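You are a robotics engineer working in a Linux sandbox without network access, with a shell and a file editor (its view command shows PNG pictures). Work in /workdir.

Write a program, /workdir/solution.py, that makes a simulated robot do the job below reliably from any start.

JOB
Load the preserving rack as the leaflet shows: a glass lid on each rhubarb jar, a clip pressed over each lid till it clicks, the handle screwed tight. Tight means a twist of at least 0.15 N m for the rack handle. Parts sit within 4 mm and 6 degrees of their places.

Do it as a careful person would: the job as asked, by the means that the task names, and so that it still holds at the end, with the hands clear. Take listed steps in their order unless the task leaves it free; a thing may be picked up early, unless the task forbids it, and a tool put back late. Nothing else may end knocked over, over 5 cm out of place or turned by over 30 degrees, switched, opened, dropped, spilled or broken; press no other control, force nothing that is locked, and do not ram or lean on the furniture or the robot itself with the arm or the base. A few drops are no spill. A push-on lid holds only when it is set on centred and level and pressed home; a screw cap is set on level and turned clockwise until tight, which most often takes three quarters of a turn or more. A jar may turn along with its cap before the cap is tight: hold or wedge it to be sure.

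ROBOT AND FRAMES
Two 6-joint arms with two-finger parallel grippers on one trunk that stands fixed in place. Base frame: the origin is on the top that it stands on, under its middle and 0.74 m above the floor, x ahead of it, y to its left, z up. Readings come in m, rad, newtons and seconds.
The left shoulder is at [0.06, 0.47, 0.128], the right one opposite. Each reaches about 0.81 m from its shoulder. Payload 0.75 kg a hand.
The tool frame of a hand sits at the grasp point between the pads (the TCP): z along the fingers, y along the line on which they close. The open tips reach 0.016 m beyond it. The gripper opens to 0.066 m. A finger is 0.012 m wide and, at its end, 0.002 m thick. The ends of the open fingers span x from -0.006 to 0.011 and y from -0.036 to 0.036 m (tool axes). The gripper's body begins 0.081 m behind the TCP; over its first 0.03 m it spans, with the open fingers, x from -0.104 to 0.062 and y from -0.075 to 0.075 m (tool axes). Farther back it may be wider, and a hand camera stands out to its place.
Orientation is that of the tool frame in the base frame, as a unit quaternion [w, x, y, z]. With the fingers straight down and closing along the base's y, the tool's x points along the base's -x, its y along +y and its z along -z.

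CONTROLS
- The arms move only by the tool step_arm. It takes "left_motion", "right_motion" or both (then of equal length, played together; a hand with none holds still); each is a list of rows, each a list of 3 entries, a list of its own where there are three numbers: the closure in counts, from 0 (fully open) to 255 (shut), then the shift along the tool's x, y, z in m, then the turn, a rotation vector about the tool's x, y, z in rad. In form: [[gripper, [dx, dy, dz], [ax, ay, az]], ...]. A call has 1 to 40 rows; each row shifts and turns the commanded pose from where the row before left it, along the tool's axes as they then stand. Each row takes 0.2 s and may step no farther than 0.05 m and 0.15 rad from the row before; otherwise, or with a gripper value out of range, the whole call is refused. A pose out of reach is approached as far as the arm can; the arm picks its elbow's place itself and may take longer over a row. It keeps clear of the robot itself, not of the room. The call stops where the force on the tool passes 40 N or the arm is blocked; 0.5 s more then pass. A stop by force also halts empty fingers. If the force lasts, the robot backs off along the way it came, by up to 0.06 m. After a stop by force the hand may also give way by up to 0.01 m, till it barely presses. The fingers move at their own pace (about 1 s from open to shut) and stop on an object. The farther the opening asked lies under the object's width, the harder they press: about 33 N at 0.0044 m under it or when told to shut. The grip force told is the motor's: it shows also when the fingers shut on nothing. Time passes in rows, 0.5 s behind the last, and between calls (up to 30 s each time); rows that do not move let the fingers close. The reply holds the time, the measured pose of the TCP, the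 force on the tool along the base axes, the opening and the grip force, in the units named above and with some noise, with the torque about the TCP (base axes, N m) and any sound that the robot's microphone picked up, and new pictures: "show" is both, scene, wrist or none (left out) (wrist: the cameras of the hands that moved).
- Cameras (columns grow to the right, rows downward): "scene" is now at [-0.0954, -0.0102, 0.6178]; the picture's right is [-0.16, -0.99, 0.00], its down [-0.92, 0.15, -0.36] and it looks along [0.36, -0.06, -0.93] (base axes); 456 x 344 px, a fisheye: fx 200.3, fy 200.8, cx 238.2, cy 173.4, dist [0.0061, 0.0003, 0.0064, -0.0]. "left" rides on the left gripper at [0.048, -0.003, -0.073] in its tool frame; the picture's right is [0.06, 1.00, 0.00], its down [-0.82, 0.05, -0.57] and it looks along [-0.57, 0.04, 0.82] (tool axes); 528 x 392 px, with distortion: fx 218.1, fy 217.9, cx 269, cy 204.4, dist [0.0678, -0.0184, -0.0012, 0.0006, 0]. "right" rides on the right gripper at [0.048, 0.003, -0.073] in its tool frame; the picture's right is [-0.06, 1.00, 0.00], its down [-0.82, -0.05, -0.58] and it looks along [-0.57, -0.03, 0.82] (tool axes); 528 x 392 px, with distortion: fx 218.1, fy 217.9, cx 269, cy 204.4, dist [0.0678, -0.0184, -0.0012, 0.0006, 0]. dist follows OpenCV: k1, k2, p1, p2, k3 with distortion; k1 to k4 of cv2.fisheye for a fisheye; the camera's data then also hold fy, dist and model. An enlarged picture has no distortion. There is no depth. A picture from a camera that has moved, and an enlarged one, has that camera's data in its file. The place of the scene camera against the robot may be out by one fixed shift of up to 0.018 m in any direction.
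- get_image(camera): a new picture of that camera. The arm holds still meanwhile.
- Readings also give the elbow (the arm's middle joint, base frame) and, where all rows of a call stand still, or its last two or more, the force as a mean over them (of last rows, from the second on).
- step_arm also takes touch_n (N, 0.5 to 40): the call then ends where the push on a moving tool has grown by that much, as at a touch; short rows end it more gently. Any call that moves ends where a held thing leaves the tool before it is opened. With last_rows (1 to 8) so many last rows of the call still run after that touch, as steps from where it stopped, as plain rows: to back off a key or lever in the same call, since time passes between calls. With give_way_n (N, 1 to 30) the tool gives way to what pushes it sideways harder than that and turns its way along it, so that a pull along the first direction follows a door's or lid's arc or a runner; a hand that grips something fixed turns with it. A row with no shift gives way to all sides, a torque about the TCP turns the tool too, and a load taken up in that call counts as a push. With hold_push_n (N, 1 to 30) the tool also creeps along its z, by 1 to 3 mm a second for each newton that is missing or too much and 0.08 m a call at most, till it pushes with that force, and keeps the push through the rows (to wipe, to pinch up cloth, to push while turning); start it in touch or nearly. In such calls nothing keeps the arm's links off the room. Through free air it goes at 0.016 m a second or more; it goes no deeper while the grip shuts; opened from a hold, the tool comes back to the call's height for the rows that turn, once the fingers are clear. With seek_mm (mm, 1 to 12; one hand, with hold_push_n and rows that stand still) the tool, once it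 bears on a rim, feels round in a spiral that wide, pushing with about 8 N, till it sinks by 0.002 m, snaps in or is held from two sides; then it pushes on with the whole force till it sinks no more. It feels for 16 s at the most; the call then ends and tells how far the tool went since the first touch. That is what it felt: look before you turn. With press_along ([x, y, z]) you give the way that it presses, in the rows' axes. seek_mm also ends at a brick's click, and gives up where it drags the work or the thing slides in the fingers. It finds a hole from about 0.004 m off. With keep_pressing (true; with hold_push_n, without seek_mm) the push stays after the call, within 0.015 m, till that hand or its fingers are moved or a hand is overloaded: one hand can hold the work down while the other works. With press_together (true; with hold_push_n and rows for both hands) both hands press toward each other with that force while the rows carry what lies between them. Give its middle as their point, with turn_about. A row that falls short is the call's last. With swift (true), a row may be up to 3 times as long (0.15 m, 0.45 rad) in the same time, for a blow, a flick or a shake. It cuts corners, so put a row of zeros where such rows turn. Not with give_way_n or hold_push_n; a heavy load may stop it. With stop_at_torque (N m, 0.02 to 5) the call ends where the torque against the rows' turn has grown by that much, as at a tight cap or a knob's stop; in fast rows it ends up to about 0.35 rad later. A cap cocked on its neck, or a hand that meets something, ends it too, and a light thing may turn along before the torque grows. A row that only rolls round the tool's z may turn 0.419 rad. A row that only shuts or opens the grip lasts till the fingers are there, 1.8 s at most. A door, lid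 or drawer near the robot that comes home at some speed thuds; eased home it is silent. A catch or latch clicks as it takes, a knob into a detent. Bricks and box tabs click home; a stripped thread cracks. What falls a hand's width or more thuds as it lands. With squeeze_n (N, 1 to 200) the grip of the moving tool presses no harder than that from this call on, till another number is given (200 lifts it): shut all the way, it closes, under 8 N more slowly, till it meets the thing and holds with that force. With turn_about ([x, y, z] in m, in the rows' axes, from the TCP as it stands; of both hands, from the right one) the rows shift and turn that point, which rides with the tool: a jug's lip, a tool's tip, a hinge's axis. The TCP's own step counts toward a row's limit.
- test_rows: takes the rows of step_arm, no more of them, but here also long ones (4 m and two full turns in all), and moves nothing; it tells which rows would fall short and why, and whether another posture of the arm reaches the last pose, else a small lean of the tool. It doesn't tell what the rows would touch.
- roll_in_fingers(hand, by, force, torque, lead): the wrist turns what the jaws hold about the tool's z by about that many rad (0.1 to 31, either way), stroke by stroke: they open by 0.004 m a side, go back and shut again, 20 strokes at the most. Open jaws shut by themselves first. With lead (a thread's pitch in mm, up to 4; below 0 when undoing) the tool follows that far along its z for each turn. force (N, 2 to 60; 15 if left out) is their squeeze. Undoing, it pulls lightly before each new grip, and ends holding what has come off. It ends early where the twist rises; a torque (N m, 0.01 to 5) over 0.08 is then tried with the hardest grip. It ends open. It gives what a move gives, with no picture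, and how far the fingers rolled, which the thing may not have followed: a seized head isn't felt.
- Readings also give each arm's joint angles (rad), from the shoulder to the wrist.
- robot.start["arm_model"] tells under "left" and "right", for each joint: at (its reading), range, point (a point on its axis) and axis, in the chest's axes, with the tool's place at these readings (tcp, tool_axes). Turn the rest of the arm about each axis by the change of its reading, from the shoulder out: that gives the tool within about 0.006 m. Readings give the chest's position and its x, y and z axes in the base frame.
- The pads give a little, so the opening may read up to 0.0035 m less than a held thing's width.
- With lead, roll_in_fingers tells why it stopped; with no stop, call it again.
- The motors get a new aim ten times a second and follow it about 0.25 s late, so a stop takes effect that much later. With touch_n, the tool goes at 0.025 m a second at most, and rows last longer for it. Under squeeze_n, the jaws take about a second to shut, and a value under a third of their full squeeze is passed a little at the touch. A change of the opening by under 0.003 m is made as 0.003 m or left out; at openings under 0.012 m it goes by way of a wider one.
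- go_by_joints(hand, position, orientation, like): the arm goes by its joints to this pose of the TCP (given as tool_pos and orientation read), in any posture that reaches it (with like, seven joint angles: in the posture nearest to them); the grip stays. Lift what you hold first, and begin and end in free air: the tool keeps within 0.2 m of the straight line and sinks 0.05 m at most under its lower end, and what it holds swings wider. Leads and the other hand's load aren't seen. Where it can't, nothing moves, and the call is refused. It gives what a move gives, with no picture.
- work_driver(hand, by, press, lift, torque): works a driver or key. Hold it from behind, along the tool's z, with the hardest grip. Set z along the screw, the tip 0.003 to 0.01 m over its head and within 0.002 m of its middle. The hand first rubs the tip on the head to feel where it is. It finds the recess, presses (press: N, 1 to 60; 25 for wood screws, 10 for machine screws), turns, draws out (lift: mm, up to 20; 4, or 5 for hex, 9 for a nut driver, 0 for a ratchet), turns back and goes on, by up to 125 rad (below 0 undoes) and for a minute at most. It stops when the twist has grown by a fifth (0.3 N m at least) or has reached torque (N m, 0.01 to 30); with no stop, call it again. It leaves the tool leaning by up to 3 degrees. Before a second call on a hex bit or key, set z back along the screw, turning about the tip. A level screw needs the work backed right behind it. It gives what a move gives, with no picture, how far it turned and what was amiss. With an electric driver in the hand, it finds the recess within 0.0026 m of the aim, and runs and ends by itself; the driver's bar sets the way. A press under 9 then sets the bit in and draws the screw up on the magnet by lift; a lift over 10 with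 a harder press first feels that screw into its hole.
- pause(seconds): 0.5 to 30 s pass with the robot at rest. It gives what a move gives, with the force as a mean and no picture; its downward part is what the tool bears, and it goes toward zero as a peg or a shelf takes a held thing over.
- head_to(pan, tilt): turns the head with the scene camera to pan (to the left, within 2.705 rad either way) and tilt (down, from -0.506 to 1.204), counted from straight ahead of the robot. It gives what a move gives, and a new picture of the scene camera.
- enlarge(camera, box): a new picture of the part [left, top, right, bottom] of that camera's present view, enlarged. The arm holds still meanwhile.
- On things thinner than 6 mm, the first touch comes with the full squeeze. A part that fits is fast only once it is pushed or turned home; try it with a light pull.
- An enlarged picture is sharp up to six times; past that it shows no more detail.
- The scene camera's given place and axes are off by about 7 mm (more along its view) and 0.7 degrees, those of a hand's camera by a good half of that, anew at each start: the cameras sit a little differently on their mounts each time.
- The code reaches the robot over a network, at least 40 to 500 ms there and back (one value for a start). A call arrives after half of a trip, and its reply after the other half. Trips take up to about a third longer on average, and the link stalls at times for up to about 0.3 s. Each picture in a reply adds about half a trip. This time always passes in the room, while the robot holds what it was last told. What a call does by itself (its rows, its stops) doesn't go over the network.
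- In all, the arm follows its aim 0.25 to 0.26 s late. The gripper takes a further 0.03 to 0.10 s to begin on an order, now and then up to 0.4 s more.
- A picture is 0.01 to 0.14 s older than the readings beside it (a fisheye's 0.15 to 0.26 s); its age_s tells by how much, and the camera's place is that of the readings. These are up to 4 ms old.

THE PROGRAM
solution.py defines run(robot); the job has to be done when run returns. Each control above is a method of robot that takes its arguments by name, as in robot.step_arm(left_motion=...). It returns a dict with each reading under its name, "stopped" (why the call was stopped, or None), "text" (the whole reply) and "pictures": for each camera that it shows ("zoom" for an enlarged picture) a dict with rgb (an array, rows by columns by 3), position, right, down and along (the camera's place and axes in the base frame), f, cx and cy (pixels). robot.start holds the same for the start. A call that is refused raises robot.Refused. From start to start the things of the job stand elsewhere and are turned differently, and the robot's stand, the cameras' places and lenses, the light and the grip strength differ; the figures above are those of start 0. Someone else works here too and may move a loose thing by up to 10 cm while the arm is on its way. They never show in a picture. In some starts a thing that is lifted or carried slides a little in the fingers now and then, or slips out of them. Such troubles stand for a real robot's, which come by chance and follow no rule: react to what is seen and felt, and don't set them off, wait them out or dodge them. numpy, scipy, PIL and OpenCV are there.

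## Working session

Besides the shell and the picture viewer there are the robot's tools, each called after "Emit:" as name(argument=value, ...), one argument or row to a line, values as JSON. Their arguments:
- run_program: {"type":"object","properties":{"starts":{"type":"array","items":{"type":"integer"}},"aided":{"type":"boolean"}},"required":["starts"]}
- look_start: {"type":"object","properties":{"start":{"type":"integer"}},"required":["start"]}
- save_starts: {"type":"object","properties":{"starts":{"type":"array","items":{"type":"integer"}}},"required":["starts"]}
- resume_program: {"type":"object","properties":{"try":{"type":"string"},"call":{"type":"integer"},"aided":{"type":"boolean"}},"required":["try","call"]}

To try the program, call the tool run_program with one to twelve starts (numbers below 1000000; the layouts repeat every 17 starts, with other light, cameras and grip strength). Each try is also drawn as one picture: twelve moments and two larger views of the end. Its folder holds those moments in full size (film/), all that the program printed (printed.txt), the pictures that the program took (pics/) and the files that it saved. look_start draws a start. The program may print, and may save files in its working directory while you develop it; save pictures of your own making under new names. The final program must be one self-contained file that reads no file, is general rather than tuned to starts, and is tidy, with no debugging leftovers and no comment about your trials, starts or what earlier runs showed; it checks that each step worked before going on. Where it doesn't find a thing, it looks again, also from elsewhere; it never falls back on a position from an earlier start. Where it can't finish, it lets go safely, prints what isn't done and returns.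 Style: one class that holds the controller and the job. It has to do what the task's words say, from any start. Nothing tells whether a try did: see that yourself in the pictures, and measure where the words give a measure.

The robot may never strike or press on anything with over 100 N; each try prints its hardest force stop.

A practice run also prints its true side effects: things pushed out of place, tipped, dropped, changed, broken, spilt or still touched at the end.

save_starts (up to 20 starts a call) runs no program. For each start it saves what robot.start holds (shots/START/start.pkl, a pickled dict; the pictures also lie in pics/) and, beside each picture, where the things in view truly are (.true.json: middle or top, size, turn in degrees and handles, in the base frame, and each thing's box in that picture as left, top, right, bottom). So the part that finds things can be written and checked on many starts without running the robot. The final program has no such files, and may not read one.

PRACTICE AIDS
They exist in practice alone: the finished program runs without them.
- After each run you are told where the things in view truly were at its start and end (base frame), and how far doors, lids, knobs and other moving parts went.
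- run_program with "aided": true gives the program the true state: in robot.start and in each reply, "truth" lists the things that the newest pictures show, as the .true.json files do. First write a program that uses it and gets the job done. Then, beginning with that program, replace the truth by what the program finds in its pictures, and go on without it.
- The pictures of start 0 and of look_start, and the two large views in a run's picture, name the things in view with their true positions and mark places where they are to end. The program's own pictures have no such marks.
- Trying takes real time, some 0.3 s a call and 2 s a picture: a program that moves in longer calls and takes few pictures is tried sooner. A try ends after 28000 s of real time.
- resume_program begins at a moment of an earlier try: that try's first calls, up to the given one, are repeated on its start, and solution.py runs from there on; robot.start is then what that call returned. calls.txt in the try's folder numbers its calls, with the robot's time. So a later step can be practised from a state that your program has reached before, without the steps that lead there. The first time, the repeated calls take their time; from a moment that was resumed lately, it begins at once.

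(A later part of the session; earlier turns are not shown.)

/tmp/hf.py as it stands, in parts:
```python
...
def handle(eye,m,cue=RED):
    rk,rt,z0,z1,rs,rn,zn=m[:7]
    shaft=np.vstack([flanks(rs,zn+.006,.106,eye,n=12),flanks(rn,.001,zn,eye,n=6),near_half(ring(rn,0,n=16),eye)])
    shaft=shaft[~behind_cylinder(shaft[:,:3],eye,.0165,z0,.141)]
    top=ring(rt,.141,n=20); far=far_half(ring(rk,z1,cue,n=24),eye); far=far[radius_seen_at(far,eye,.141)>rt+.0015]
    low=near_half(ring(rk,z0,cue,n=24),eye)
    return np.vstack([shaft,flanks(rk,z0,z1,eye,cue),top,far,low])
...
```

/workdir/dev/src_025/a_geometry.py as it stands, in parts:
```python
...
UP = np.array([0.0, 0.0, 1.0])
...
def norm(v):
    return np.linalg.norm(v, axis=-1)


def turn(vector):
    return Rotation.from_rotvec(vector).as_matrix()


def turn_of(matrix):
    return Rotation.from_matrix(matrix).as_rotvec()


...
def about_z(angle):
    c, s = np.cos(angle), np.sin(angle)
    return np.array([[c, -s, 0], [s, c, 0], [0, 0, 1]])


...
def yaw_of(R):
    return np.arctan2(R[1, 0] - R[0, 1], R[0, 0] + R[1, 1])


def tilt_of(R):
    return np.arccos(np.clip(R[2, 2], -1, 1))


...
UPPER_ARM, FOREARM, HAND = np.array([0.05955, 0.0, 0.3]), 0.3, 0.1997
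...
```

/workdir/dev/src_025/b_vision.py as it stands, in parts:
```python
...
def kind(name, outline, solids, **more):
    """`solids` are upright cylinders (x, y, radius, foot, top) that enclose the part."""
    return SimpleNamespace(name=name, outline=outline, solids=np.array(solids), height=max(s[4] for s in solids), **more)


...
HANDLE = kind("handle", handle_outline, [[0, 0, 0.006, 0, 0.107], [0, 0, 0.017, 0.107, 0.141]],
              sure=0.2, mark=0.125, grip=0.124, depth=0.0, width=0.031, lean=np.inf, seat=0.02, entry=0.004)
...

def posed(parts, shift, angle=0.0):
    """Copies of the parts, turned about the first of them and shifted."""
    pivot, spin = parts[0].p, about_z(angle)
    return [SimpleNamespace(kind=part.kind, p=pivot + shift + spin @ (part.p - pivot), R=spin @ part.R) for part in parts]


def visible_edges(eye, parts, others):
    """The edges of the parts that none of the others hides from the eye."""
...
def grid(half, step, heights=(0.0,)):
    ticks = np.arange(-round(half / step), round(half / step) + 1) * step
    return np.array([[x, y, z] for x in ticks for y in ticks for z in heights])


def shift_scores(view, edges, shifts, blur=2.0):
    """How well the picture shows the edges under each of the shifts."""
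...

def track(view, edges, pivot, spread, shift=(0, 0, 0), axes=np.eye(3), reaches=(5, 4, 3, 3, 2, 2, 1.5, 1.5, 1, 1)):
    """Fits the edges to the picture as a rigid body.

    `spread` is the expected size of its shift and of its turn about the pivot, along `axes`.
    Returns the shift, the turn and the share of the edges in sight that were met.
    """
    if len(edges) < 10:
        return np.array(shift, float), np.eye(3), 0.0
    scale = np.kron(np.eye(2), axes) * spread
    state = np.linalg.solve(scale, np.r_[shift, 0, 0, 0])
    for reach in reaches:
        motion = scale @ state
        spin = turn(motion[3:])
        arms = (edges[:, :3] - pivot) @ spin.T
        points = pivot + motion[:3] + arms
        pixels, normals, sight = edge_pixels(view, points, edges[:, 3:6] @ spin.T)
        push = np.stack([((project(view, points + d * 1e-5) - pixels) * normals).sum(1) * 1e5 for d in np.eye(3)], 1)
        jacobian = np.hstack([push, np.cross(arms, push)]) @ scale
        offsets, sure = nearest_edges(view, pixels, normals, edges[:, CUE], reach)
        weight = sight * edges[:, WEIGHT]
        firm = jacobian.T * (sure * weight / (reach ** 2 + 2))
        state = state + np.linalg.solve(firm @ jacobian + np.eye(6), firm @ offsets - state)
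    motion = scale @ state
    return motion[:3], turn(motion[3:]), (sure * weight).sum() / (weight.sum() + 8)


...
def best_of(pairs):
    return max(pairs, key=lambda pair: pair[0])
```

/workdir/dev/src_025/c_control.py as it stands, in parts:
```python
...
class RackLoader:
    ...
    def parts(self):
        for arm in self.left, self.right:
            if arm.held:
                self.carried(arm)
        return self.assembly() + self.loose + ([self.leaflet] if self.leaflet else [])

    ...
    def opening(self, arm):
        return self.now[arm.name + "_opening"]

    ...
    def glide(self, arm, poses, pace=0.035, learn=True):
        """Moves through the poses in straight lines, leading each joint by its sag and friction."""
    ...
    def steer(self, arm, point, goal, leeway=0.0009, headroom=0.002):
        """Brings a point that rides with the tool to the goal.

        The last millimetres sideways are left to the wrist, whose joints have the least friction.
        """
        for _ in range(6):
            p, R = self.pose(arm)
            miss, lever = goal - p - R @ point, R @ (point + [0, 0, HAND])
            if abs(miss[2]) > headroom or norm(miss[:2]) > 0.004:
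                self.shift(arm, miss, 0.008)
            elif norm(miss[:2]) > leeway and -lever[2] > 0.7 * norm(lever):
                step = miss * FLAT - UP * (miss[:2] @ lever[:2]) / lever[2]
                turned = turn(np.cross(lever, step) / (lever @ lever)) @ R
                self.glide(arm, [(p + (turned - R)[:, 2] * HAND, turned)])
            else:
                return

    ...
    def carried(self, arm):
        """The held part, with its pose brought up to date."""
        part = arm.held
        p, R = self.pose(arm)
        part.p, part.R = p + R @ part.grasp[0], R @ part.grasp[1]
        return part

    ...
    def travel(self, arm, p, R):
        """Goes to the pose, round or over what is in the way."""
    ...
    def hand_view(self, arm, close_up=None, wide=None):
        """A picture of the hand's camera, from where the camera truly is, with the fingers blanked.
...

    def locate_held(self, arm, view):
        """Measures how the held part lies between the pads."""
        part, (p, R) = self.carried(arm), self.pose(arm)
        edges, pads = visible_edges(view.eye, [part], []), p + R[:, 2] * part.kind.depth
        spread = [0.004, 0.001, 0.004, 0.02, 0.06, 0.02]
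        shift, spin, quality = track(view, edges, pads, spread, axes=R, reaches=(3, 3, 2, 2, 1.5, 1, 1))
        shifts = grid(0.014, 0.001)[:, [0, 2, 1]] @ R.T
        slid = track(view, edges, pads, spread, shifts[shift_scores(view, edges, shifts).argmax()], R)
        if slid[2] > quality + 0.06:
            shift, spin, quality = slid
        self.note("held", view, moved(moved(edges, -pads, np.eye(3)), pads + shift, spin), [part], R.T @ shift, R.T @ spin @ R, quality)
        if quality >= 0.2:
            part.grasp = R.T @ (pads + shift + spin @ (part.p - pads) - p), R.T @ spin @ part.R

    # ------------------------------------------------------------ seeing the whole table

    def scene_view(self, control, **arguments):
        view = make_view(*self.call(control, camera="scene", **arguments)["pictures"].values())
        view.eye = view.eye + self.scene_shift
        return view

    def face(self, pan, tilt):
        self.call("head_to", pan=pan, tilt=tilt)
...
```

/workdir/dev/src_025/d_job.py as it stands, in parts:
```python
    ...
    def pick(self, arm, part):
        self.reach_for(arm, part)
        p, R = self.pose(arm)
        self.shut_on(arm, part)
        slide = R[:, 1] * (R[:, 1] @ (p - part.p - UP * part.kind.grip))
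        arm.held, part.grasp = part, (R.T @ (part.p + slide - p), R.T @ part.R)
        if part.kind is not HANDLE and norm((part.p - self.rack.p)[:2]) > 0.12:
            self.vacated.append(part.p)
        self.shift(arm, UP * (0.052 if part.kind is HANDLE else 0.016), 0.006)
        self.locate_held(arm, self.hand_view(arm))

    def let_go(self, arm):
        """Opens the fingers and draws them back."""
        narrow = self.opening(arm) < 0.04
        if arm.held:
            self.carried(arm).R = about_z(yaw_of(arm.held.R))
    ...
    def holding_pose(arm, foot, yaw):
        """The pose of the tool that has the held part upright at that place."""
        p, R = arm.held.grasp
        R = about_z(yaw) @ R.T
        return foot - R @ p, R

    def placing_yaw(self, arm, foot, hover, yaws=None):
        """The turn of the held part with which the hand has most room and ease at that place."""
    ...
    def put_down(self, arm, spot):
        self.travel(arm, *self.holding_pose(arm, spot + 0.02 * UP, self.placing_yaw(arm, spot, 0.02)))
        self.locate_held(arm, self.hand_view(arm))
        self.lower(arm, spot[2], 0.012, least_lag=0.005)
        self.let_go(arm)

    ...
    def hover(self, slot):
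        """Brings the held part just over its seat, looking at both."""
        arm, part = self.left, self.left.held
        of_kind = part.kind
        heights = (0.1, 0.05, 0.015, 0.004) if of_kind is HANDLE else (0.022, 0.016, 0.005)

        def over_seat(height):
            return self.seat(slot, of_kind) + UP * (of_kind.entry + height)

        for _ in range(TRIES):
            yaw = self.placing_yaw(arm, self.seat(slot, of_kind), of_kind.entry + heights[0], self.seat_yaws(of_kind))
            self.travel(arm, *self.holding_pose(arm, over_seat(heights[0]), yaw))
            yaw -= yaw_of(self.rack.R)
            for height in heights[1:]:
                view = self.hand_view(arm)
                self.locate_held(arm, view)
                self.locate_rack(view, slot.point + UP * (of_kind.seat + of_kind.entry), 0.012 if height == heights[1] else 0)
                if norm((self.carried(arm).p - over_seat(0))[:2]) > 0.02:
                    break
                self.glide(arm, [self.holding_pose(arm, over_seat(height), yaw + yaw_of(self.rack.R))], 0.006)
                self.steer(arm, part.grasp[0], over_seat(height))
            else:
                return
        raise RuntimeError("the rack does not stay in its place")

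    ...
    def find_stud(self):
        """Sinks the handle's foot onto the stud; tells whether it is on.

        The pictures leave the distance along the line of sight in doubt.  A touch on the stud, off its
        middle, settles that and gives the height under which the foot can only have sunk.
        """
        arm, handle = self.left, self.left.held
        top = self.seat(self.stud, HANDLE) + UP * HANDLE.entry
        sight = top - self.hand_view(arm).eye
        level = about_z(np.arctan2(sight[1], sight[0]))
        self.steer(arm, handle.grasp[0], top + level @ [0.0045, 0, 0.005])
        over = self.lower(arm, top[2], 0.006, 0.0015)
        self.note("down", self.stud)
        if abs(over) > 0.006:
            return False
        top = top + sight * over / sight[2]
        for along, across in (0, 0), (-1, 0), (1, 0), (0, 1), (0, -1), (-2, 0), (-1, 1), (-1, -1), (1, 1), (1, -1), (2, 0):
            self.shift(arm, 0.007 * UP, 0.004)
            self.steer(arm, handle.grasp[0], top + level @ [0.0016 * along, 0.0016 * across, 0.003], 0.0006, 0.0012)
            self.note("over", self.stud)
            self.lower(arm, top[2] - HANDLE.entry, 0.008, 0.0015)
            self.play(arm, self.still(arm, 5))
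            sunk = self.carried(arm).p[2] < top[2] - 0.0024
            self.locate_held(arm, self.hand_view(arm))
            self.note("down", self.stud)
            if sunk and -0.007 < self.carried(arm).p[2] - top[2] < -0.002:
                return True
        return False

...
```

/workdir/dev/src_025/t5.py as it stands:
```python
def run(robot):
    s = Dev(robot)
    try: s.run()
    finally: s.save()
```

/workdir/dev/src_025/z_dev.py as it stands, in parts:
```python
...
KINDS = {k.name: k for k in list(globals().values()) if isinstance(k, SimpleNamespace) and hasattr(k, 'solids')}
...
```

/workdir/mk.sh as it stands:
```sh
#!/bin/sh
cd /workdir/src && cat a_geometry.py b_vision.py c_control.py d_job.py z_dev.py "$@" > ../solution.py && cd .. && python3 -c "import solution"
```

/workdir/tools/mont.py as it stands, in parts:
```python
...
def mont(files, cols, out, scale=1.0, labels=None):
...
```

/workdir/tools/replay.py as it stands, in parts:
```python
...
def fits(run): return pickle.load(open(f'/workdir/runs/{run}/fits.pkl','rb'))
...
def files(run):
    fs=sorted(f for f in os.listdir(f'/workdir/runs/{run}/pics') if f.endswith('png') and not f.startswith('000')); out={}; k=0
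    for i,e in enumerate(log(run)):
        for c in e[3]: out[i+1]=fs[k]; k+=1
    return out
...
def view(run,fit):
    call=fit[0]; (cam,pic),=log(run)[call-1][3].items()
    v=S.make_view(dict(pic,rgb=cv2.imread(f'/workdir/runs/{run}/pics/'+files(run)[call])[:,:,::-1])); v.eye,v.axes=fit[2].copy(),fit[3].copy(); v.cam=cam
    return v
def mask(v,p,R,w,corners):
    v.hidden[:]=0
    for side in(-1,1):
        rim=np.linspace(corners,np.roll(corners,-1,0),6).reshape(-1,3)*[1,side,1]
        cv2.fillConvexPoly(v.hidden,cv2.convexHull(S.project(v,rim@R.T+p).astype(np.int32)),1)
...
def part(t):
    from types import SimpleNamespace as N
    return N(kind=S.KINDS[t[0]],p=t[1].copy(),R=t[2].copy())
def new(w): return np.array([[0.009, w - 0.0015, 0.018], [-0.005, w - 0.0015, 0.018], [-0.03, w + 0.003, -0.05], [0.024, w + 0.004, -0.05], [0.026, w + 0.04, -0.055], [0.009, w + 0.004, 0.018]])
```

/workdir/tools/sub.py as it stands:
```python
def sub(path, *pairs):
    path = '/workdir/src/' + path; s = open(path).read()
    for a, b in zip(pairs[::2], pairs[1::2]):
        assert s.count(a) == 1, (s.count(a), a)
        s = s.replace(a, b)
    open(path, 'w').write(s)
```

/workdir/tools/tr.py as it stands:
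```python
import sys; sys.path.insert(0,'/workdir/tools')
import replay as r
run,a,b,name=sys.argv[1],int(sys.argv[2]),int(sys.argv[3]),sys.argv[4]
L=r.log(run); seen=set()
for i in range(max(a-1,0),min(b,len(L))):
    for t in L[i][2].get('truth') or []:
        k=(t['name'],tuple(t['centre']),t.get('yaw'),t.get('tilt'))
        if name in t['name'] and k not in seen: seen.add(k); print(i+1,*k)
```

```bash
cd /workdir; python3 - <<'E'
import sys; sys.path.insert(0,'tools')
import replay as r, mont
F=r.files('025_start72')
mont.mont(['runs/025_start72/pics/'+F[k] for k in (144,146,156)],3,'view/a.png',1)
E
awk '$1>=156 && $1<=166' runs/025_start72/notes.txt | cut -c1-140; python3 tools/tr.py 025_start72 156 166 "rhubarb jar"
```

```text
156 held jar shift [-0.9  0.3  1.6] turn [0.  0.8 0. ] q 0.10 skew [-2.3  2.4 -0. ]
157   glide l [ 0.   0.  -6.3] err [ 0.9 -0.2  6.4] trim [ -2.3   6.5 -20.4  -2.5  14.2   0.2] F [ 2.4 -3.  13.5]
158   glide l [ -0.9   0.2 -12.9] err [ 4.2 -0.5 13.3] trim [ -2.3   6.5 -20.4  -2.5  14.2   0.2] F [  5.1 -10.3  20.9]
158 lowered 18.8
160   glide l [-4.2  0.1 44.8] err [0.5 0.1 0.6] trim [ 1.5 -2.   2.2  1.7 -0.2  1.5] F [-0.7  0.5 -6.6]
161   glide r [-0.5  0.6 -0.6] err [ 0.6 -0.1  0.6] trim [-0.7 -1.  -1.6  0.4 -2.2 -1.1] F [8.3 0.5 5.5]
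162   glide l [127.3 525.4 117.5] err [ 0.4  2.8 -0.8] trim [-4.9 -0.9 -4.  -2.   5.8 -4.6] F [-8.3 -0.8 -6.9]
156 rhubarb jar (0.442, 0.094, 0.045) 90.0 0
156 rhubarb jar (0.398, 0.173, 0.045) 57.0 0
156 rhubarb jar (0.223, -0.209, 0.047) 70.0 0
156 rhubarb jar (0.248, -0.064, 0.054) 35.0 32
157 rhubarb jar (0.248, -0.065, 0.054) 35.0 31
158 rhubarb jar (0.249, -0.067, 0.054) 36.0 28
159 rhubarb jar (0.252, -0.088, 0.047) 38.0 0
```

View /workdir/view/a.png

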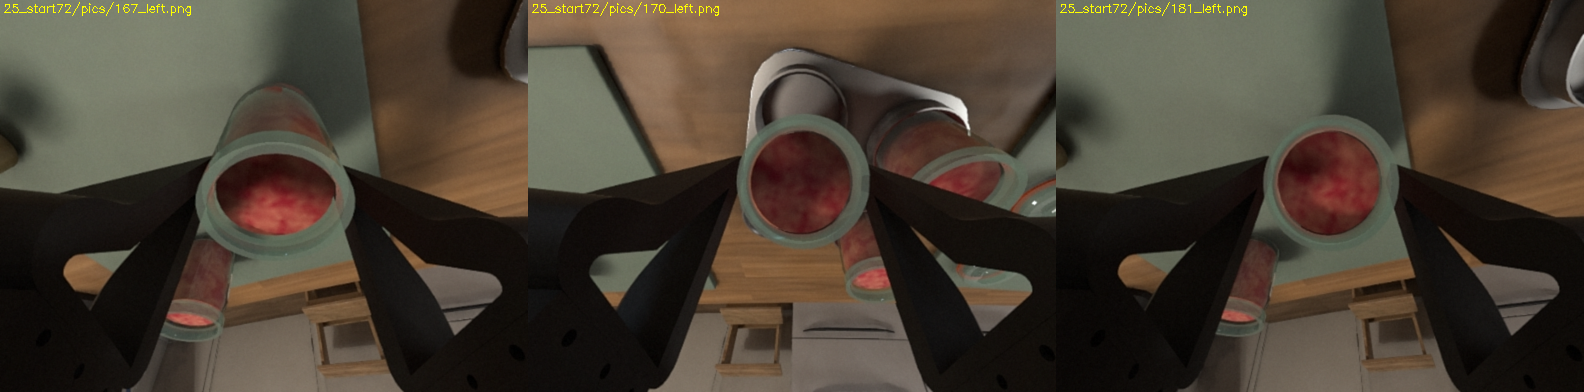

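```bash
cd /workdir; python3 - <<'E'
import sys,glob,re; sys.path.insert(0,'tools')
import replay as r, numpy as np
Q={}
for f in sorted(glob.glob('runs/02[45]*/fits.pkl')):
    run=f.split('/')[1]
    for x in r.fits(run):
        if x[1]=='held': Q.setdefault(x[4][0][0],[]).append((round(x[8],2),run[:3]+run[9:],x[0]))
for k,v in Q.items(): v.sort(); print(k,len(v),np.percentile([a[0] for a in v],[2,5,25,50,95]),[(float(a),b,c) for a,b,c in v[:7]])
E
python3 tools/tr.py 025_start50 40 760 "preserving rack" | grep -v leaflet | tr '\n' ';'; echo; grep DONE runs/025_start68/notes.txt | awk '{printf "%s ",$1}'; echo; grep -E " (over|down|TRUE|lowered)" runs/025_start50/notes.txt | tail -42 | head -40 | cut -c1-150
```

```text
jar 290 [0.4 0.4 0.5 0.5 0.5] [(0.1, '02572', 156), (0.11, '02572', 148), (0.15, '02572', 146), (0.38, '02550', 56), (0.38, '02550', 155), (0.38, '02550', 157), (0.39, '02454', 140)]
lid 242 [0.5 0.5 0.5 0.5 0.6] [(0.42, '02446', 309), (0.43, '02454', 247), (0.45, '02449', 243), (0.45, '02572', 314), (0.46, '02443', 251), (0.46, '02443', 278), (0.46, '02445', 239)]
clip 318 [0.3 0.3 0.4 0.4 0.5] [(0.23, '02550', 535), (0.24, '02550', 537), (0.28, '02550', 541), (0.29, '02451', 536), (0.29, '02454', 444), (0.29, '02550', 399), (0.3, '02550', 426)]
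handle 87 [0.2 0.2 0.3 0.3 0.5] [(0.2, '02444', 626), (0.21, '02568', 754), (0.22, '02550', 578), (0.23, '02550', 580), (0.24, '02444', 664), (0.24, '02454', 622), (0.24, '02568', 670)]
40 preserving rack (0.35, 0.124, 0.014) 64.0 0;595 preserving rack (0.348, 0.123, 0.014) 63.0 0;617 preserving rack (0.348, 0.124, 0.014) 63.0 0;618 preserving rack (0.347, 0.123, 0.014) 63.0 0;619 preserving rack (0.346, 0.123, 0.014) 61.0 0;620 preserving rack (0.345, 0.123, 0.014) 61.0 0;689 preserving rack (0.344, 0.123, 0.014) 61.0 0;690 preserving rack (0.344, 0.123, 0.014) 60.0 0;
73 104 161 219 246 277 333 393 461 527 586 645 759 897 
89 over jar [-0.7  0.5 24.6] tilt 0.2
94 lowered 2.7
123 lowered -1.1
167 over jar [-0.6  0.9 24.3] tilt 0.2
173 lowered -0.2
200 lowered -1.3
218 over jar [-0.2  0.6 26.1] tilt 0.2
224 lowered 1.5
245 over lid [ 0.4  0.4 10.8] tilt 0.4
249 lowered 0.3
271 over lid [ 0.   0.2 11. ] tilt 0.6
275 lowered 3.8
281 over lid [ 0.3 -0.3 11.9] tilt 0.1
284 lowered 3.9
292 over lid [ 0.4 -0.7 12.2] tilt 0.1
296 lowered 1.9
314 over lid [ 0.1 -0.7 12.7] tilt 0.1
318 lowered 0.9
338 over lid [ 0.   0.1 11.7] tilt 0.1
343 lowered -0.4
371 over clip [ 0.9  0.2 30.3] tilt 0.1
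378 lowered 0.0
407 lowered -0.2
429 over clip [ 0.2  0.2 29.8] tilt 0.2
436 lowered 0.5
465 lowered 3.2
487 over clip [ 0.6 -0.2 31.1] tilt 0.2
493 lowered 4.5
520 lowered 4.6
542 over clip [-0.  -0.5 31.6] tilt 0.2
548 lowered 4.3
581 TRUE true [0.35, 0.126] foot 0.026 yaw 107.0 tilt 1 true [0.35, 0.124] foot 0.0 yaw 64.0 tilt 0
581 over handle [ 0.  -0.1  8.4] tilt 0.1
586 lowered 2.7
586 TRUE true [0.355, 0.123] foot 0.025 yaw 107.0 tilt 1 true [0.35, 0.124] foot 0.0 yaw 64.0 tilt 0
586 down handle [ 5.6 -3.   6.7] tilt 0.5
588 TRUE true [0.349, 0.127] foot 0.028 yaw 107.0 tilt 1 true [0.35, 0.124] foot 0.0 yaw 64.0 tilt 0
588 over handle [-1.1  0.9  9.7] tilt 0.3
596 lowered -0.9
598 TRUE true [0.348, 0.123] foot 0.02 yaw 106.0 tilt 0 true [0.348, 0.123] foot 0.0 yaw 63.0 tilt 0
```

```bash
cd /workdir; python3 - <<'E'
import sys,glob,re; sys.path.insert(0,'tools')
import replay as r, numpy as np
np.set_printoptions(precision=1,suppress=True)
def nums(s): return np.array([float(x) for x in re.findall(r'-?\d+\.?\d*',s)])
for f in sorted(glob.glob('runs/02[45]*/notes.txt')):
    run=f.split('/')[1]; T=open(f).read().split('\n'); out=[]
    F=[x for x in r.fits(run) if x[1]=='held' and x[4][0][0]=='handle']
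    for i,l in enumerate(T):
        if ' TRUE ' in l and ' over handle' in T[i+1] and l.count('true')==2:
            n=nums(l); x=[x for x in F if x[0]<=n[0]][-1]; s=x[4][0][1]-x[2]; a=np.arctan2(s[1],s[0]); R=np.array([[np.cos(a),np.sin(a)],[-np.sin(a),np.cos(a)]])
            low=next(t for t in T[i:] if 'lowered' in t).split()[-1]
            out.append('%s %s'%(R@(n[1:3]-n[6:8])*1e3,low))
    print(run,' | '.join(out))
E
```

```text
024_start43 
024_start44 [2.7 0.7] 2.7 | [-2.   2.4] -1.2
024_start45 
024_start46 [0.  1.4] 0.4 | [-0.7  0.7] -0.7
024_start47 [3.5 1. ] 3.5 | [-0.1  1.4] 4.2 | [0.6 0.8] -0.5
024_start49 
024_start51 [ 3.7 -1.8] -7.0 | [ 4.4 -0.9] 1.4 | [2.  0.9] 3.9 | [-0.6 -0.8] -1.0
024_start54 [-1.3  0.5] 0.8 | [-2.2  0. ] -0.7
024_start55 [ 0.9 -0.5] 1.5 | [0. 0.] -0.9
024_start56 [2.6 1.8] 1.4 | [-1.4 -0.2] -0.9
025_start50 [-0.8  1.8] 2.7 | [-2.1  2.4] -0.9
025_start58 [ 2.1 -0.8] 1.4 | [-0.1 -1.4] -0.9
025_start60 [1.6 1.2] 0.9 | [-2.  1.] -0.8
025_start63 [-0.  -1.4] 2.3 | [-1.4  0. ] -0.9
025_start64 [2.  1.1] 0.6 | [-2.2  0.3] 3.8 | [0. 0.] -0.6
025_start68 [2. 1.] 0.7 | [-1.6  1.2] 4.5 | [4.2 0.6] 4.3 | [8.4 1.2] 3.8 | [4.6 2.8] 4.1 | [ 6.6 -1.2] 4.5 | [4.8 1.4] -1.0
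025_start72 [0. 0.] 1.9 | [-0.3  1.4] -1.2
025_start73 [1.4 0.2] 0.8 | [0. 0.] -0.6
```

```bash
cd /workdir; awk '$1>=660 && $1<=760' runs/025_start68/notes.txt | grep -v "glide" | cut -c1-140 | sed 's/skew.*//' | head -70
```

```text
660 held handle shift [ 0.1  0.1 -0.5] turn [-0.7 -1.   0.3] q 0.37 
662 held handle shift [ 0.4  0.2 -0.4] turn [ 0.  -0.4 -0. ] q 0.29 
662 locate rack shift [1.2 0.2 1.2] turn [ 0.2 -0.1 -0.1] q 0.53 
662 locate rack shift [1.2 0.2 1.2] turn [ 0.2 -0.1 -0.1] q 0.53 
666 held handle shift [-0.3 -0.3 -0. ] turn [-0.1  0.1  0. ] q 0.25 
666 locate rack shift [-0.5 -1.5 -0.3] turn [-0.2 -0.4 -0.1] q 0.49 
666 locate rack shift [-0.5 -1.5 -0.3] turn [-0.2 -0.4 -0.1] q 0.49 
670 held handle shift [0.2 0.3 0.2] turn [ 0.2 -0.1 -0.1] q 0.24 
670 locate rack shift [-0.4 -1.4 -0.7] turn [-0.1 -0.5  0.7] q 0.41 
670 locate rack shift [-0.4 -1.4 -0.7] turn [-0.1 -0.5  0.7] q 0.41 
674 TRUE true [0.36, 0.119] foot 0.029 yaw 75.0 tilt 1 true [0.358, 0.12] foot 0.0 yaw 35.0 tilt 0
674 over handle [ 0.6 -0.1  9. ] tilt 0.2
685 lowered 0.7
685 TRUE true [0.362, 0.116] foot 0.024 yaw 75.0 tilt 2 true [0.358, 0.12] foot 0.0 yaw 35.0 tilt 0
685 down handle [ 3.5 -4.3  4.7] tilt 0.2
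692 TRUE true [0.358, 0.122] foot 0.025 yaw 75.0 tilt 2 true [0.358, 0.12] foot 0.0 yaw 35.0 tilt 0
692 over handle [-0.7  1.   6. ] tilt 0.5
696 lowered 4.5
698 held handle shift [ 0.2 -0.2 -0.2] turn [ 0.3  3.5 -0.2] q 0.29 
698 TRUE true [0.358, 0.121] foot 0.024 yaw 75.0 tilt 2 true [0.358, 0.12] foot 0.0 yaw 35.0 tilt 0
698 down handle [-4.1  4.9  5.5] tilt 2.5
700 TRUE true [0.361, 0.117] foot 0.025 yaw 75.0 tilt 3 true [0.358, 0.12] foot 0.0 yaw 35.0 tilt 0
700 over handle [-1.4  1.4  6.5] tilt 2.9
704 lowered 4.3
706 held handle shift [ 0.2 -0.1  0.1] turn [ 0.   0.4 -0. ] q 0.31 
706 TRUE true [0.362, 0.116] foot 0.024 yaw 76.0 tilt 3 true [0.358, 0.12] foot 0.0 yaw 35.0 tilt 0
706 down handle [-0.7  0.6  4.8] tilt 2.9
708 TRUE true [0.364, 0.114] foot 0.027 yaw 75.0 tilt 3 true [0.358, 0.12] foot 0.0 yaw 35.0 tilt 0
708 over handle [ 0.4 -1.4  8.2] tilt 3.4
713 lowered 3.8
715 held handle shift [-0.6  0.2  0.3] turn [ 0.2  1.  -0.1] q 0.30 
715 TRUE true [0.366, 0.113] foot 0.023 yaw 76.0 tilt 3 true [0.358, 0.12] foot 0.0 yaw 35.0 tilt 0
715 down handle [ 2.7 -3.2  4.7] tilt 3.7
722 TRUE true [0.363, 0.118] foot 0.026 yaw 76.0 tilt 3 true [0.358, 0.12] foot 0.0 yaw 35.0 tilt 0
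722 over handle [0.4 2.1 7. ] tilt 3.6
727 lowered 4.1
729 held handle shift [-0.2  0.1 -0.1] turn [ 0.2  1.  -0.1] q 0.25 
729 TRUE true [0.365, 0.115] foot 0.023 yaw 76.0 tilt 4 true [0.358, 0.12] foot 0.0 yaw 35.0 tilt 0
729 down handle [ 1.9 -0.2  5. ] tilt 3.7
732 TRUE true [0.361, 0.114] foot 0.026 yaw 76.0 tilt 4 true [0.358, 0.12] foot 0.0 yaw 35.0 tilt 0
732 over handle [-1.7 -0.9  7.8] tilt 4.0
737 lowered 4.5
739 held handle shift [0.  0.2 0.4] turn [ 0.1  1.4 -0.1] q 0.26 
739 TRUE true [0.361, 0.113] foot 0.023 yaw 76.0 tilt 5 true [0.358, 0.12] foot 0.0 yaw 35.0 tilt 0
739 down handle [-2.6 -1.7  5. ] tilt 4.8
745 TRUE true [0.362, 0.117] foot 0.025 yaw 76.0 tilt 4 true [0.358, 0.12] foot 0.0 yaw 35.0 tilt 0
745 over handle [-2.4  2.7  6.6] tilt 5.1
752 lowered -1.0
754 held handle shift [-0.2  0.1 -0. ] turn [-0.4 -0.1  0.3] q 0.21 
754 TRUE true [0.358, 0.12] foot 0.02 yaw 80.0 tilt 0 true [0.358, 0.12] foot 0.0 yaw 36.0 tilt 0
754 down handle [-5.5  5.8 -0.2] tilt 5.4
758 locate rack shift [ 0.1 -0.2 -0.4] turn [ 0.2 -0.   0.3] q 0.48 
758 locate rack shift [ 0.1 -0.2 -0.4] turn [ 0.2 -0.   0.3] q 0.48 
758 locate handle shift [-1.2  1.6  1.7] turn [0.  0.5 0. ] q 0.32 
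758 inspect handle [-1.2  1.6  1.7] [-1.2  1.6  1.7] [ 0.5 -2.6] 0.32 true [0.358, 0.12] foot 0.02 yaw 80.0 tilt 0
759 DONE setting the handle on t 1090
```

```bash
cd /workdir/src; python3 - <<'E'
import sys; sys.path.insert(0,'../tools')
from sub import sub
s=open('c_control.py').read()
a=s.index('    def locate_held('); b=s.index('    # ------------------------------------------------------------ seeing the whole table')
s=s[:a]+'''    def locate_held(self, arm, view):
        """Measures how the held part lies between the pads; tells whether it is in sight and has not swung round."""
        part, (p, R) = self.carried(arm), self.pose(arm)
        pads, spread = p + R[:, 2] * part.kind.depth, [0.004, 0.001, 0.004, 0.02, 0.06, 0.02]

        def fitted(swing, search):
            seen = copied(part, pads, 0, turn(swing * R[:, 1]))
            edges, shifts = visible_edges(view.eye, [seen], []), grid(search, 0.001)[:, [0, 2, 1]] @ R.T
            shift, spin, quality = track(view, edges, pads, spread, shifts[shift_scores(view, edges, shifts).argmax()], R,
                                         REACHES if search else REACHES[2:])
            return quality - 0.06 * (search > 0) - 0.04 * (swing != 0), swing, copied(seen, pads, shift, spin)

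        fits = [fitted(0, 0), fitted(0, 0.014)]
        if best_of(fits)[0] < part.kind.sure:
            fits += [fitted(swing, 0.024) for swing in np.arange(-6, 7) * 0.15]
        quality, swing, seen = best_of(fits)
        self.note("held", view, visible_edges(view.eye, [seen], []), [part], R.T @ (seen.p - part.p), R.T @ seen.R @ part.R.T @ R, quality)
        if quality > 0.6 * part.kind.sure:
            part.grasp = R.T @ (seen.p - p), R.T @ seen.R
        return quality > 0.6 * part.kind.sure and abs(swing) < 0.2

'''+s[b:]
open('c_control.py','w').write(s)
sub('b_vision.py','''def posed(parts, shift, angle=0.0):
    """Copies of the parts, turned about the first of them and shifted."""
    pivot, spin = parts[0].p, about_z(angle)
    return [SimpleNamespace(kind=part.kind, p=pivot + shift + spin @ (part.p - pivot), R=spin @ part.R) for part in parts]
''','''def copied(part, pivot, shift, spin):
    return SimpleNamespace(kind=part.kind, p=pivot + shift + spin @ (part.p - pivot), R=spin @ part.R)


def posed(parts, shift, angle=0.0):
    """Copies of the parts, turned about the first of them and shifted."""
    return [copied(part, parts[0].p, shift, about_z(angle)) for part in parts]
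''','reaches=(5, 4, 3, 3, 2, 2, 1.5, 1.5, 1, 1)):','reaches=REACHES):',
'''def track(view,''','''REACHES = 5, 4, 3, 3, 2, 2, 1.5, 1.5, 1, 1


def track(view,''')
sub('c_control.py','''        for _ in range(6):
            p, R = self.pose(arm)
            miss, lever = goal - p - R @ point, R @ (point + [0, 0, HAND])
            if abs''','''        miss = np.full(3, np.inf)
        for _ in range(6):
            p, R = self.pose(arm)
            before, miss, lever = miss, goal - p - R @ point, R @ (point + [0, 0, HAND])
            if norm(miss) > 0.006 and norm(miss - before) < 0.25 * norm(miss):
                raise RuntimeError(f"the {arm.name} hand is held up")
            if abs''')
sub('d_job.py','''        self.shift(arm, UP * (0.052 if part.kind is HANDLE else 0.016), 0.006)
        self.locate_held(arm, self.hand_view(arm))
''','''        self.shift(arm, UP * (0.052 if part.kind is HANDLE else 0.016), 0.006)
        self.check_grasp(arm, self.hand_view(arm))

    def check_grasp(self, arm, view):
        if not self.locate_held(arm, view):
            raise RuntimeError(f"the {arm.held.kind.name} has shifted in the fingers")
''',
'''        self.travel(arm, *self.holding_pose(arm, spot + 0.02 * UP, self.placing_yaw(arm, spot, 0.02)))
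        self.locate_held(arm, self.hand_view(arm))
''','''        for _ in range(2):
            self.travel(arm, *self.holding_pose(arm, spot + 0.02 * UP, self.placing_yaw(arm, spot, 0.02)))
            if self.locate_held(arm, self.hand_view(arm)):
                break
''',
'''                self.locate_held(arm, view)
                self.locate_rack''','''                self.check_grasp(arm, view)
                self.locate_rack''',
'''            self.shift(arm, 0.007 * UP, 0.004)
            self.steer(arm, handle.grasp[0], top + level @ [0.0016 * along, 0.0016 * across, 0.003], 0.0006, 0.0012)
''','''            goal = top + level @ [0.0016 * along, 0.0016 * across, 0.003]
            self.shift(arm, 0.007 * UP, 0.004)
            if tilt_of(self.carried(arm).R) > 0.03:
                self.glide(arm, [self.holding_pose(arm, goal + 0.002 * UP, yaw_of(handle.R))], 0.004)
            self.steer(arm, handle.grasp[0], goal, 0.0006, 0.0012)
''')
E
cd ..; ./mk.sh t5.py; cat > tools/held2.py <<'E'
import sys,glob,time; sys.path.insert(0,'/workdir/tools')
import replay as r, solution as S, numpy as np
from types import SimpleNamespace as N
np.set_printoptions(precision=1,suppress=True)
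class T(S.RackLoader):
    def __init__(s,pose): s.P=pose
    def pose(s,arm): return s.P
    def note(s,what,*a): s.res=a[3:]
def test(run,x):
    v=r.view(run,x); p,R=x[9]; 
    if v.cam!='left': return
    r.mask(v,p,R,0,r.new(r.opening(run,x[0])/2)); part=r.part(x[4][0]); part.grasp=R.T@(part.p-p),R.T@part.R
    t=T((p,R)); t0=time.time(); ok=t.locate_held(N(held=part),v); return ok,t.res,time.time()-t0
if __name__=='__main__':
  n=0
  for f in sorted(glob.glob('/workdir/runs/02[45]*/fits.pkl')):
    run=f.split('/')[3]
    for x in r.fits(run):
        if x[1]=='held' and x[8]<S.KINDS[x[4][0][0]].sure+.02:
            o=test(run,x); n+=1
            if o and (not o[0] or abs(o[1][2]-x[8])>.03 or np.linalg.norm(S.turn_of(o[1][1]))>.06): print(run,x[0],x[4][0][0],'was %.2f'%x[8],o[0],o[1][0]*1e3,np.degrees(S.turn_of(o[1][1])),'%.2f %.1fs'%(o[1][2],o[2]))
  print(n)
E
python3 tools/held2.py
python3 - <<'E'
import re,glob,numpy as np
def nums(s): return np.array([float(x) for x in re.findall(r'-?\d+\.?\d*',s)])
for f in sorted(glob.glob('/workdir/runs/02[45]*/notes.txt')):
    last=None
    for l in open(f):
        if ' glide ' in l:
            n=nums(l); e=n[4:7]
            if last is not None and np.linalg.norm(e)>5 and np.linalg.norm(n[1:4]+last)<1.5 and np.linalg.norm(e-last)<.35*np.linalg.norm(e): print(f[14:25],l[:70])
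            last=e
E
```

```text
024_start43 462 clip was 0.32 True [-6.8  0.2 -6.5] [ 0.   9.2 -0. ] 0.30 2.1s
025_start50 535 clip was 0.23 False [-25.5  -0.  -17.5] [ -0.  -52.8   0. ] 0.38 1.4s
025_start50 537 clip was 0.24 False [-25.1   0.  -17.2] [  0.  -52.9  -0.1] 0.35 1.4s
025_start50 541 clip was 0.28 False [-25.    0.  -17.2] [  0.  -52.9  -0. ] 0.32 1.7s
025_start72 146 jar was 0.15 False [-41.5  -0.6   5.9] [  0.6 -36.4   0.2] 0.31 2.4s
025_start72 148 jar was 0.11 False [-41.2  -0.7   6.3] [  0.6 -35.9   0.1] 0.30 2.4s
025_start72 156 jar was 0.10 False [-35.4  -0.5   8.5] [  0.6 -30.    0.1] 0.32 2.7s
20
024_start49 564   glide l [140.1  -0.6  26.9] err [-142.2    0.8  -37.8] trim [  1
024_start49 565   glide l [142.4  -0.9  37.8] err [-143.2    1.2  -23.6] trim [  1
024_start49 566   glide l [143.1  -1.2  23.6] err [-140.5    1.5  -26.7] trim [ 1.
024_start49 567   glide l [140.5  -1.5  26.7] err [-139.2    1.5  -16.6] trim [ 0.
024_start49 568   glide l [139.1  -1.7  16.6] err [-137.6    2.6  -25.6] trim [ 0.
024_start49 569   glide l [137.6  -2.4  25.6] err [-137.2    1.7  -25.3] trim [ 1.
024_start49 571   glide l [136.   -1.   25.1] err [-135.4    1.3  -17.1] trim [ 1.
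024_start49 572   glide l [135.3  -1.3  17.1] err [-134.7    1.2  -25.1] trim [ 1.
024_start49 573   glide l [134.7  -1.4  25.1] err [-134.8    2.3  -18.6] trim [-0.
024_start49 574   glide l [134.8  -2.3  18.6] err [-133.9    2.1  -25.1] trim [ 0.
024_start49 575   glide l [133.9  -1.7  25.1] err [-132.2    0.2   -8.7] trim [ 3.
024_start49 636   glide l [141.4   1.8  31.2] err [-139.7   -0.2   -4.7] trim [ 5.
024_start49 637   glide l [139.3  -0.1   4.7] err [-134.4    1.6  -28.3] trim [ 2.
024_start49 638   glide l [134.4  -1.6  28.3] err [-133.1    1.4  -11.3] trim [ 3.
024_start49 639   glide l [132.8  -1.4  11.3] err [-129.9    1.4  -27.7] trim [ 3.
024_start49 640   glide l [129.9  -1.3  27.7] err [-130.1    0.9  -21.2] trim [ 4.
024_start49 641   glide l [130.1  -0.9  21.2] err [-128.7    1.   -27.1] trim [ 3.
024_start49 643   glide l [128.1  -1.1  24.9] err [-128.5    1.2  -19.2] trim [ 2.
024_start49 644   glide l [128.5  -1.1  19.2] err [-128.7    0.8  -22.4] trim [ 4.
024_start49 645   glide l [128.7  -0.7  22.4] err [-128.6    0.3  -24.9] trim [ 4.
024_start49 646   glide l [128.6  -0.2  24.9] err [-126.2   -0.3   -2.6] trim [ 4.
024_start49 647   glide l [125.9   0.3   2.6] err [-122.8   -0.1  -23.4] trim [ 6.
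024_start55 516   glide l [-1.9 -2.1 -4.1] err [1.8 1.3 4.6] trim [-2.5  1.5 13.5 
025_start50 596   glide l [-1.8  3.5 -4.1] err [ 1.9 -3.4  4.1] trim [ 0.8 -8.7  1
025_start72 150   glide l [-1.7  0.6 -9.8] err [ 2.4 -2.2  8.7] trim [ 1.5 25.  11
025_start72 151   glide l [-3.7  2.8 -8.7] err [ 2.8 -3.3  8.2] trim [  8.4  36.6 
```

```bash
cd /workdir; ls; wc -l src/*.py; cat mk.sh; cat tools/held2.py
```

```text
dev
mk.sh
pics
runs
shots
solution.py
src
start0
tools
view
  152 src/a_geometry.py
  380 src/b_vision.py
    1 src/blob.py
  415 src/c_control.py
  499 src/d_job.py
   35 src/t1.py
   50 src/t2.py
   16 src/t3.py
   39 src/t4.py
    4 src/t5.py
   56 src/z_dev.py
 1647 total
#!/bin/sh
cd /workdir/src && cat a_geometry.py b_vision.py c_control.py d_job.py z_dev.py "$@" > ../solution.py && cd .. && python3 -c "import solution"
import sys,glob,time; sys.path.insert(0,'/workdir/tools')
import replay as r, solution as S, numpy as np
from types import SimpleNamespace as N
np.set_printoptions(precision=1,suppress=True)
class T(S.RackLoader):
    def __init__(s,pose): s.P=pose
    def pose(s,arm): return s.P
    def note(s,what,*a): s.res=a[3:]
def test(run,x):
    v=r.view(run,x); p,R=x[9]; 
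    if v.cam!='left': return
    r.mask(v,p,R,0,r.new(r.opening(run,x[0])/2)); part=r.part(x[4][0]); part.grasp=R.T@(part.p-p),R.T@part.R
    t=T((p,R)); t0=time.time(); ok=t.locate_held(N(held=part),v); return ok,t.res,time.time()-t0
if __name__=='__main__':
  n=0
  for f in sorted(glob.glob('/workdir/runs/02[45]*/fits.pkl')):
    run=f.split('/')[3]
    for x in r.fits(run):
        if x[1]=='held' and x[8]<S.KINDS[x[4][0][0]].sure+.02:
            o=test(run,x); n+=1
            if o and (not o[0] or abs(o[1][2]-x[8])>.03 or np.linalg.norm(S.turn_of(o[1][1]))>.06): print(run,x[0],x[4][0][0],'was %.2f'%x[8],o[0],o[1][0]*1e3,np.degrees(S.turn_of(o[1][1])),'%.2f %.1fs'%(o[1][2],o[2]))
  print(n)
```

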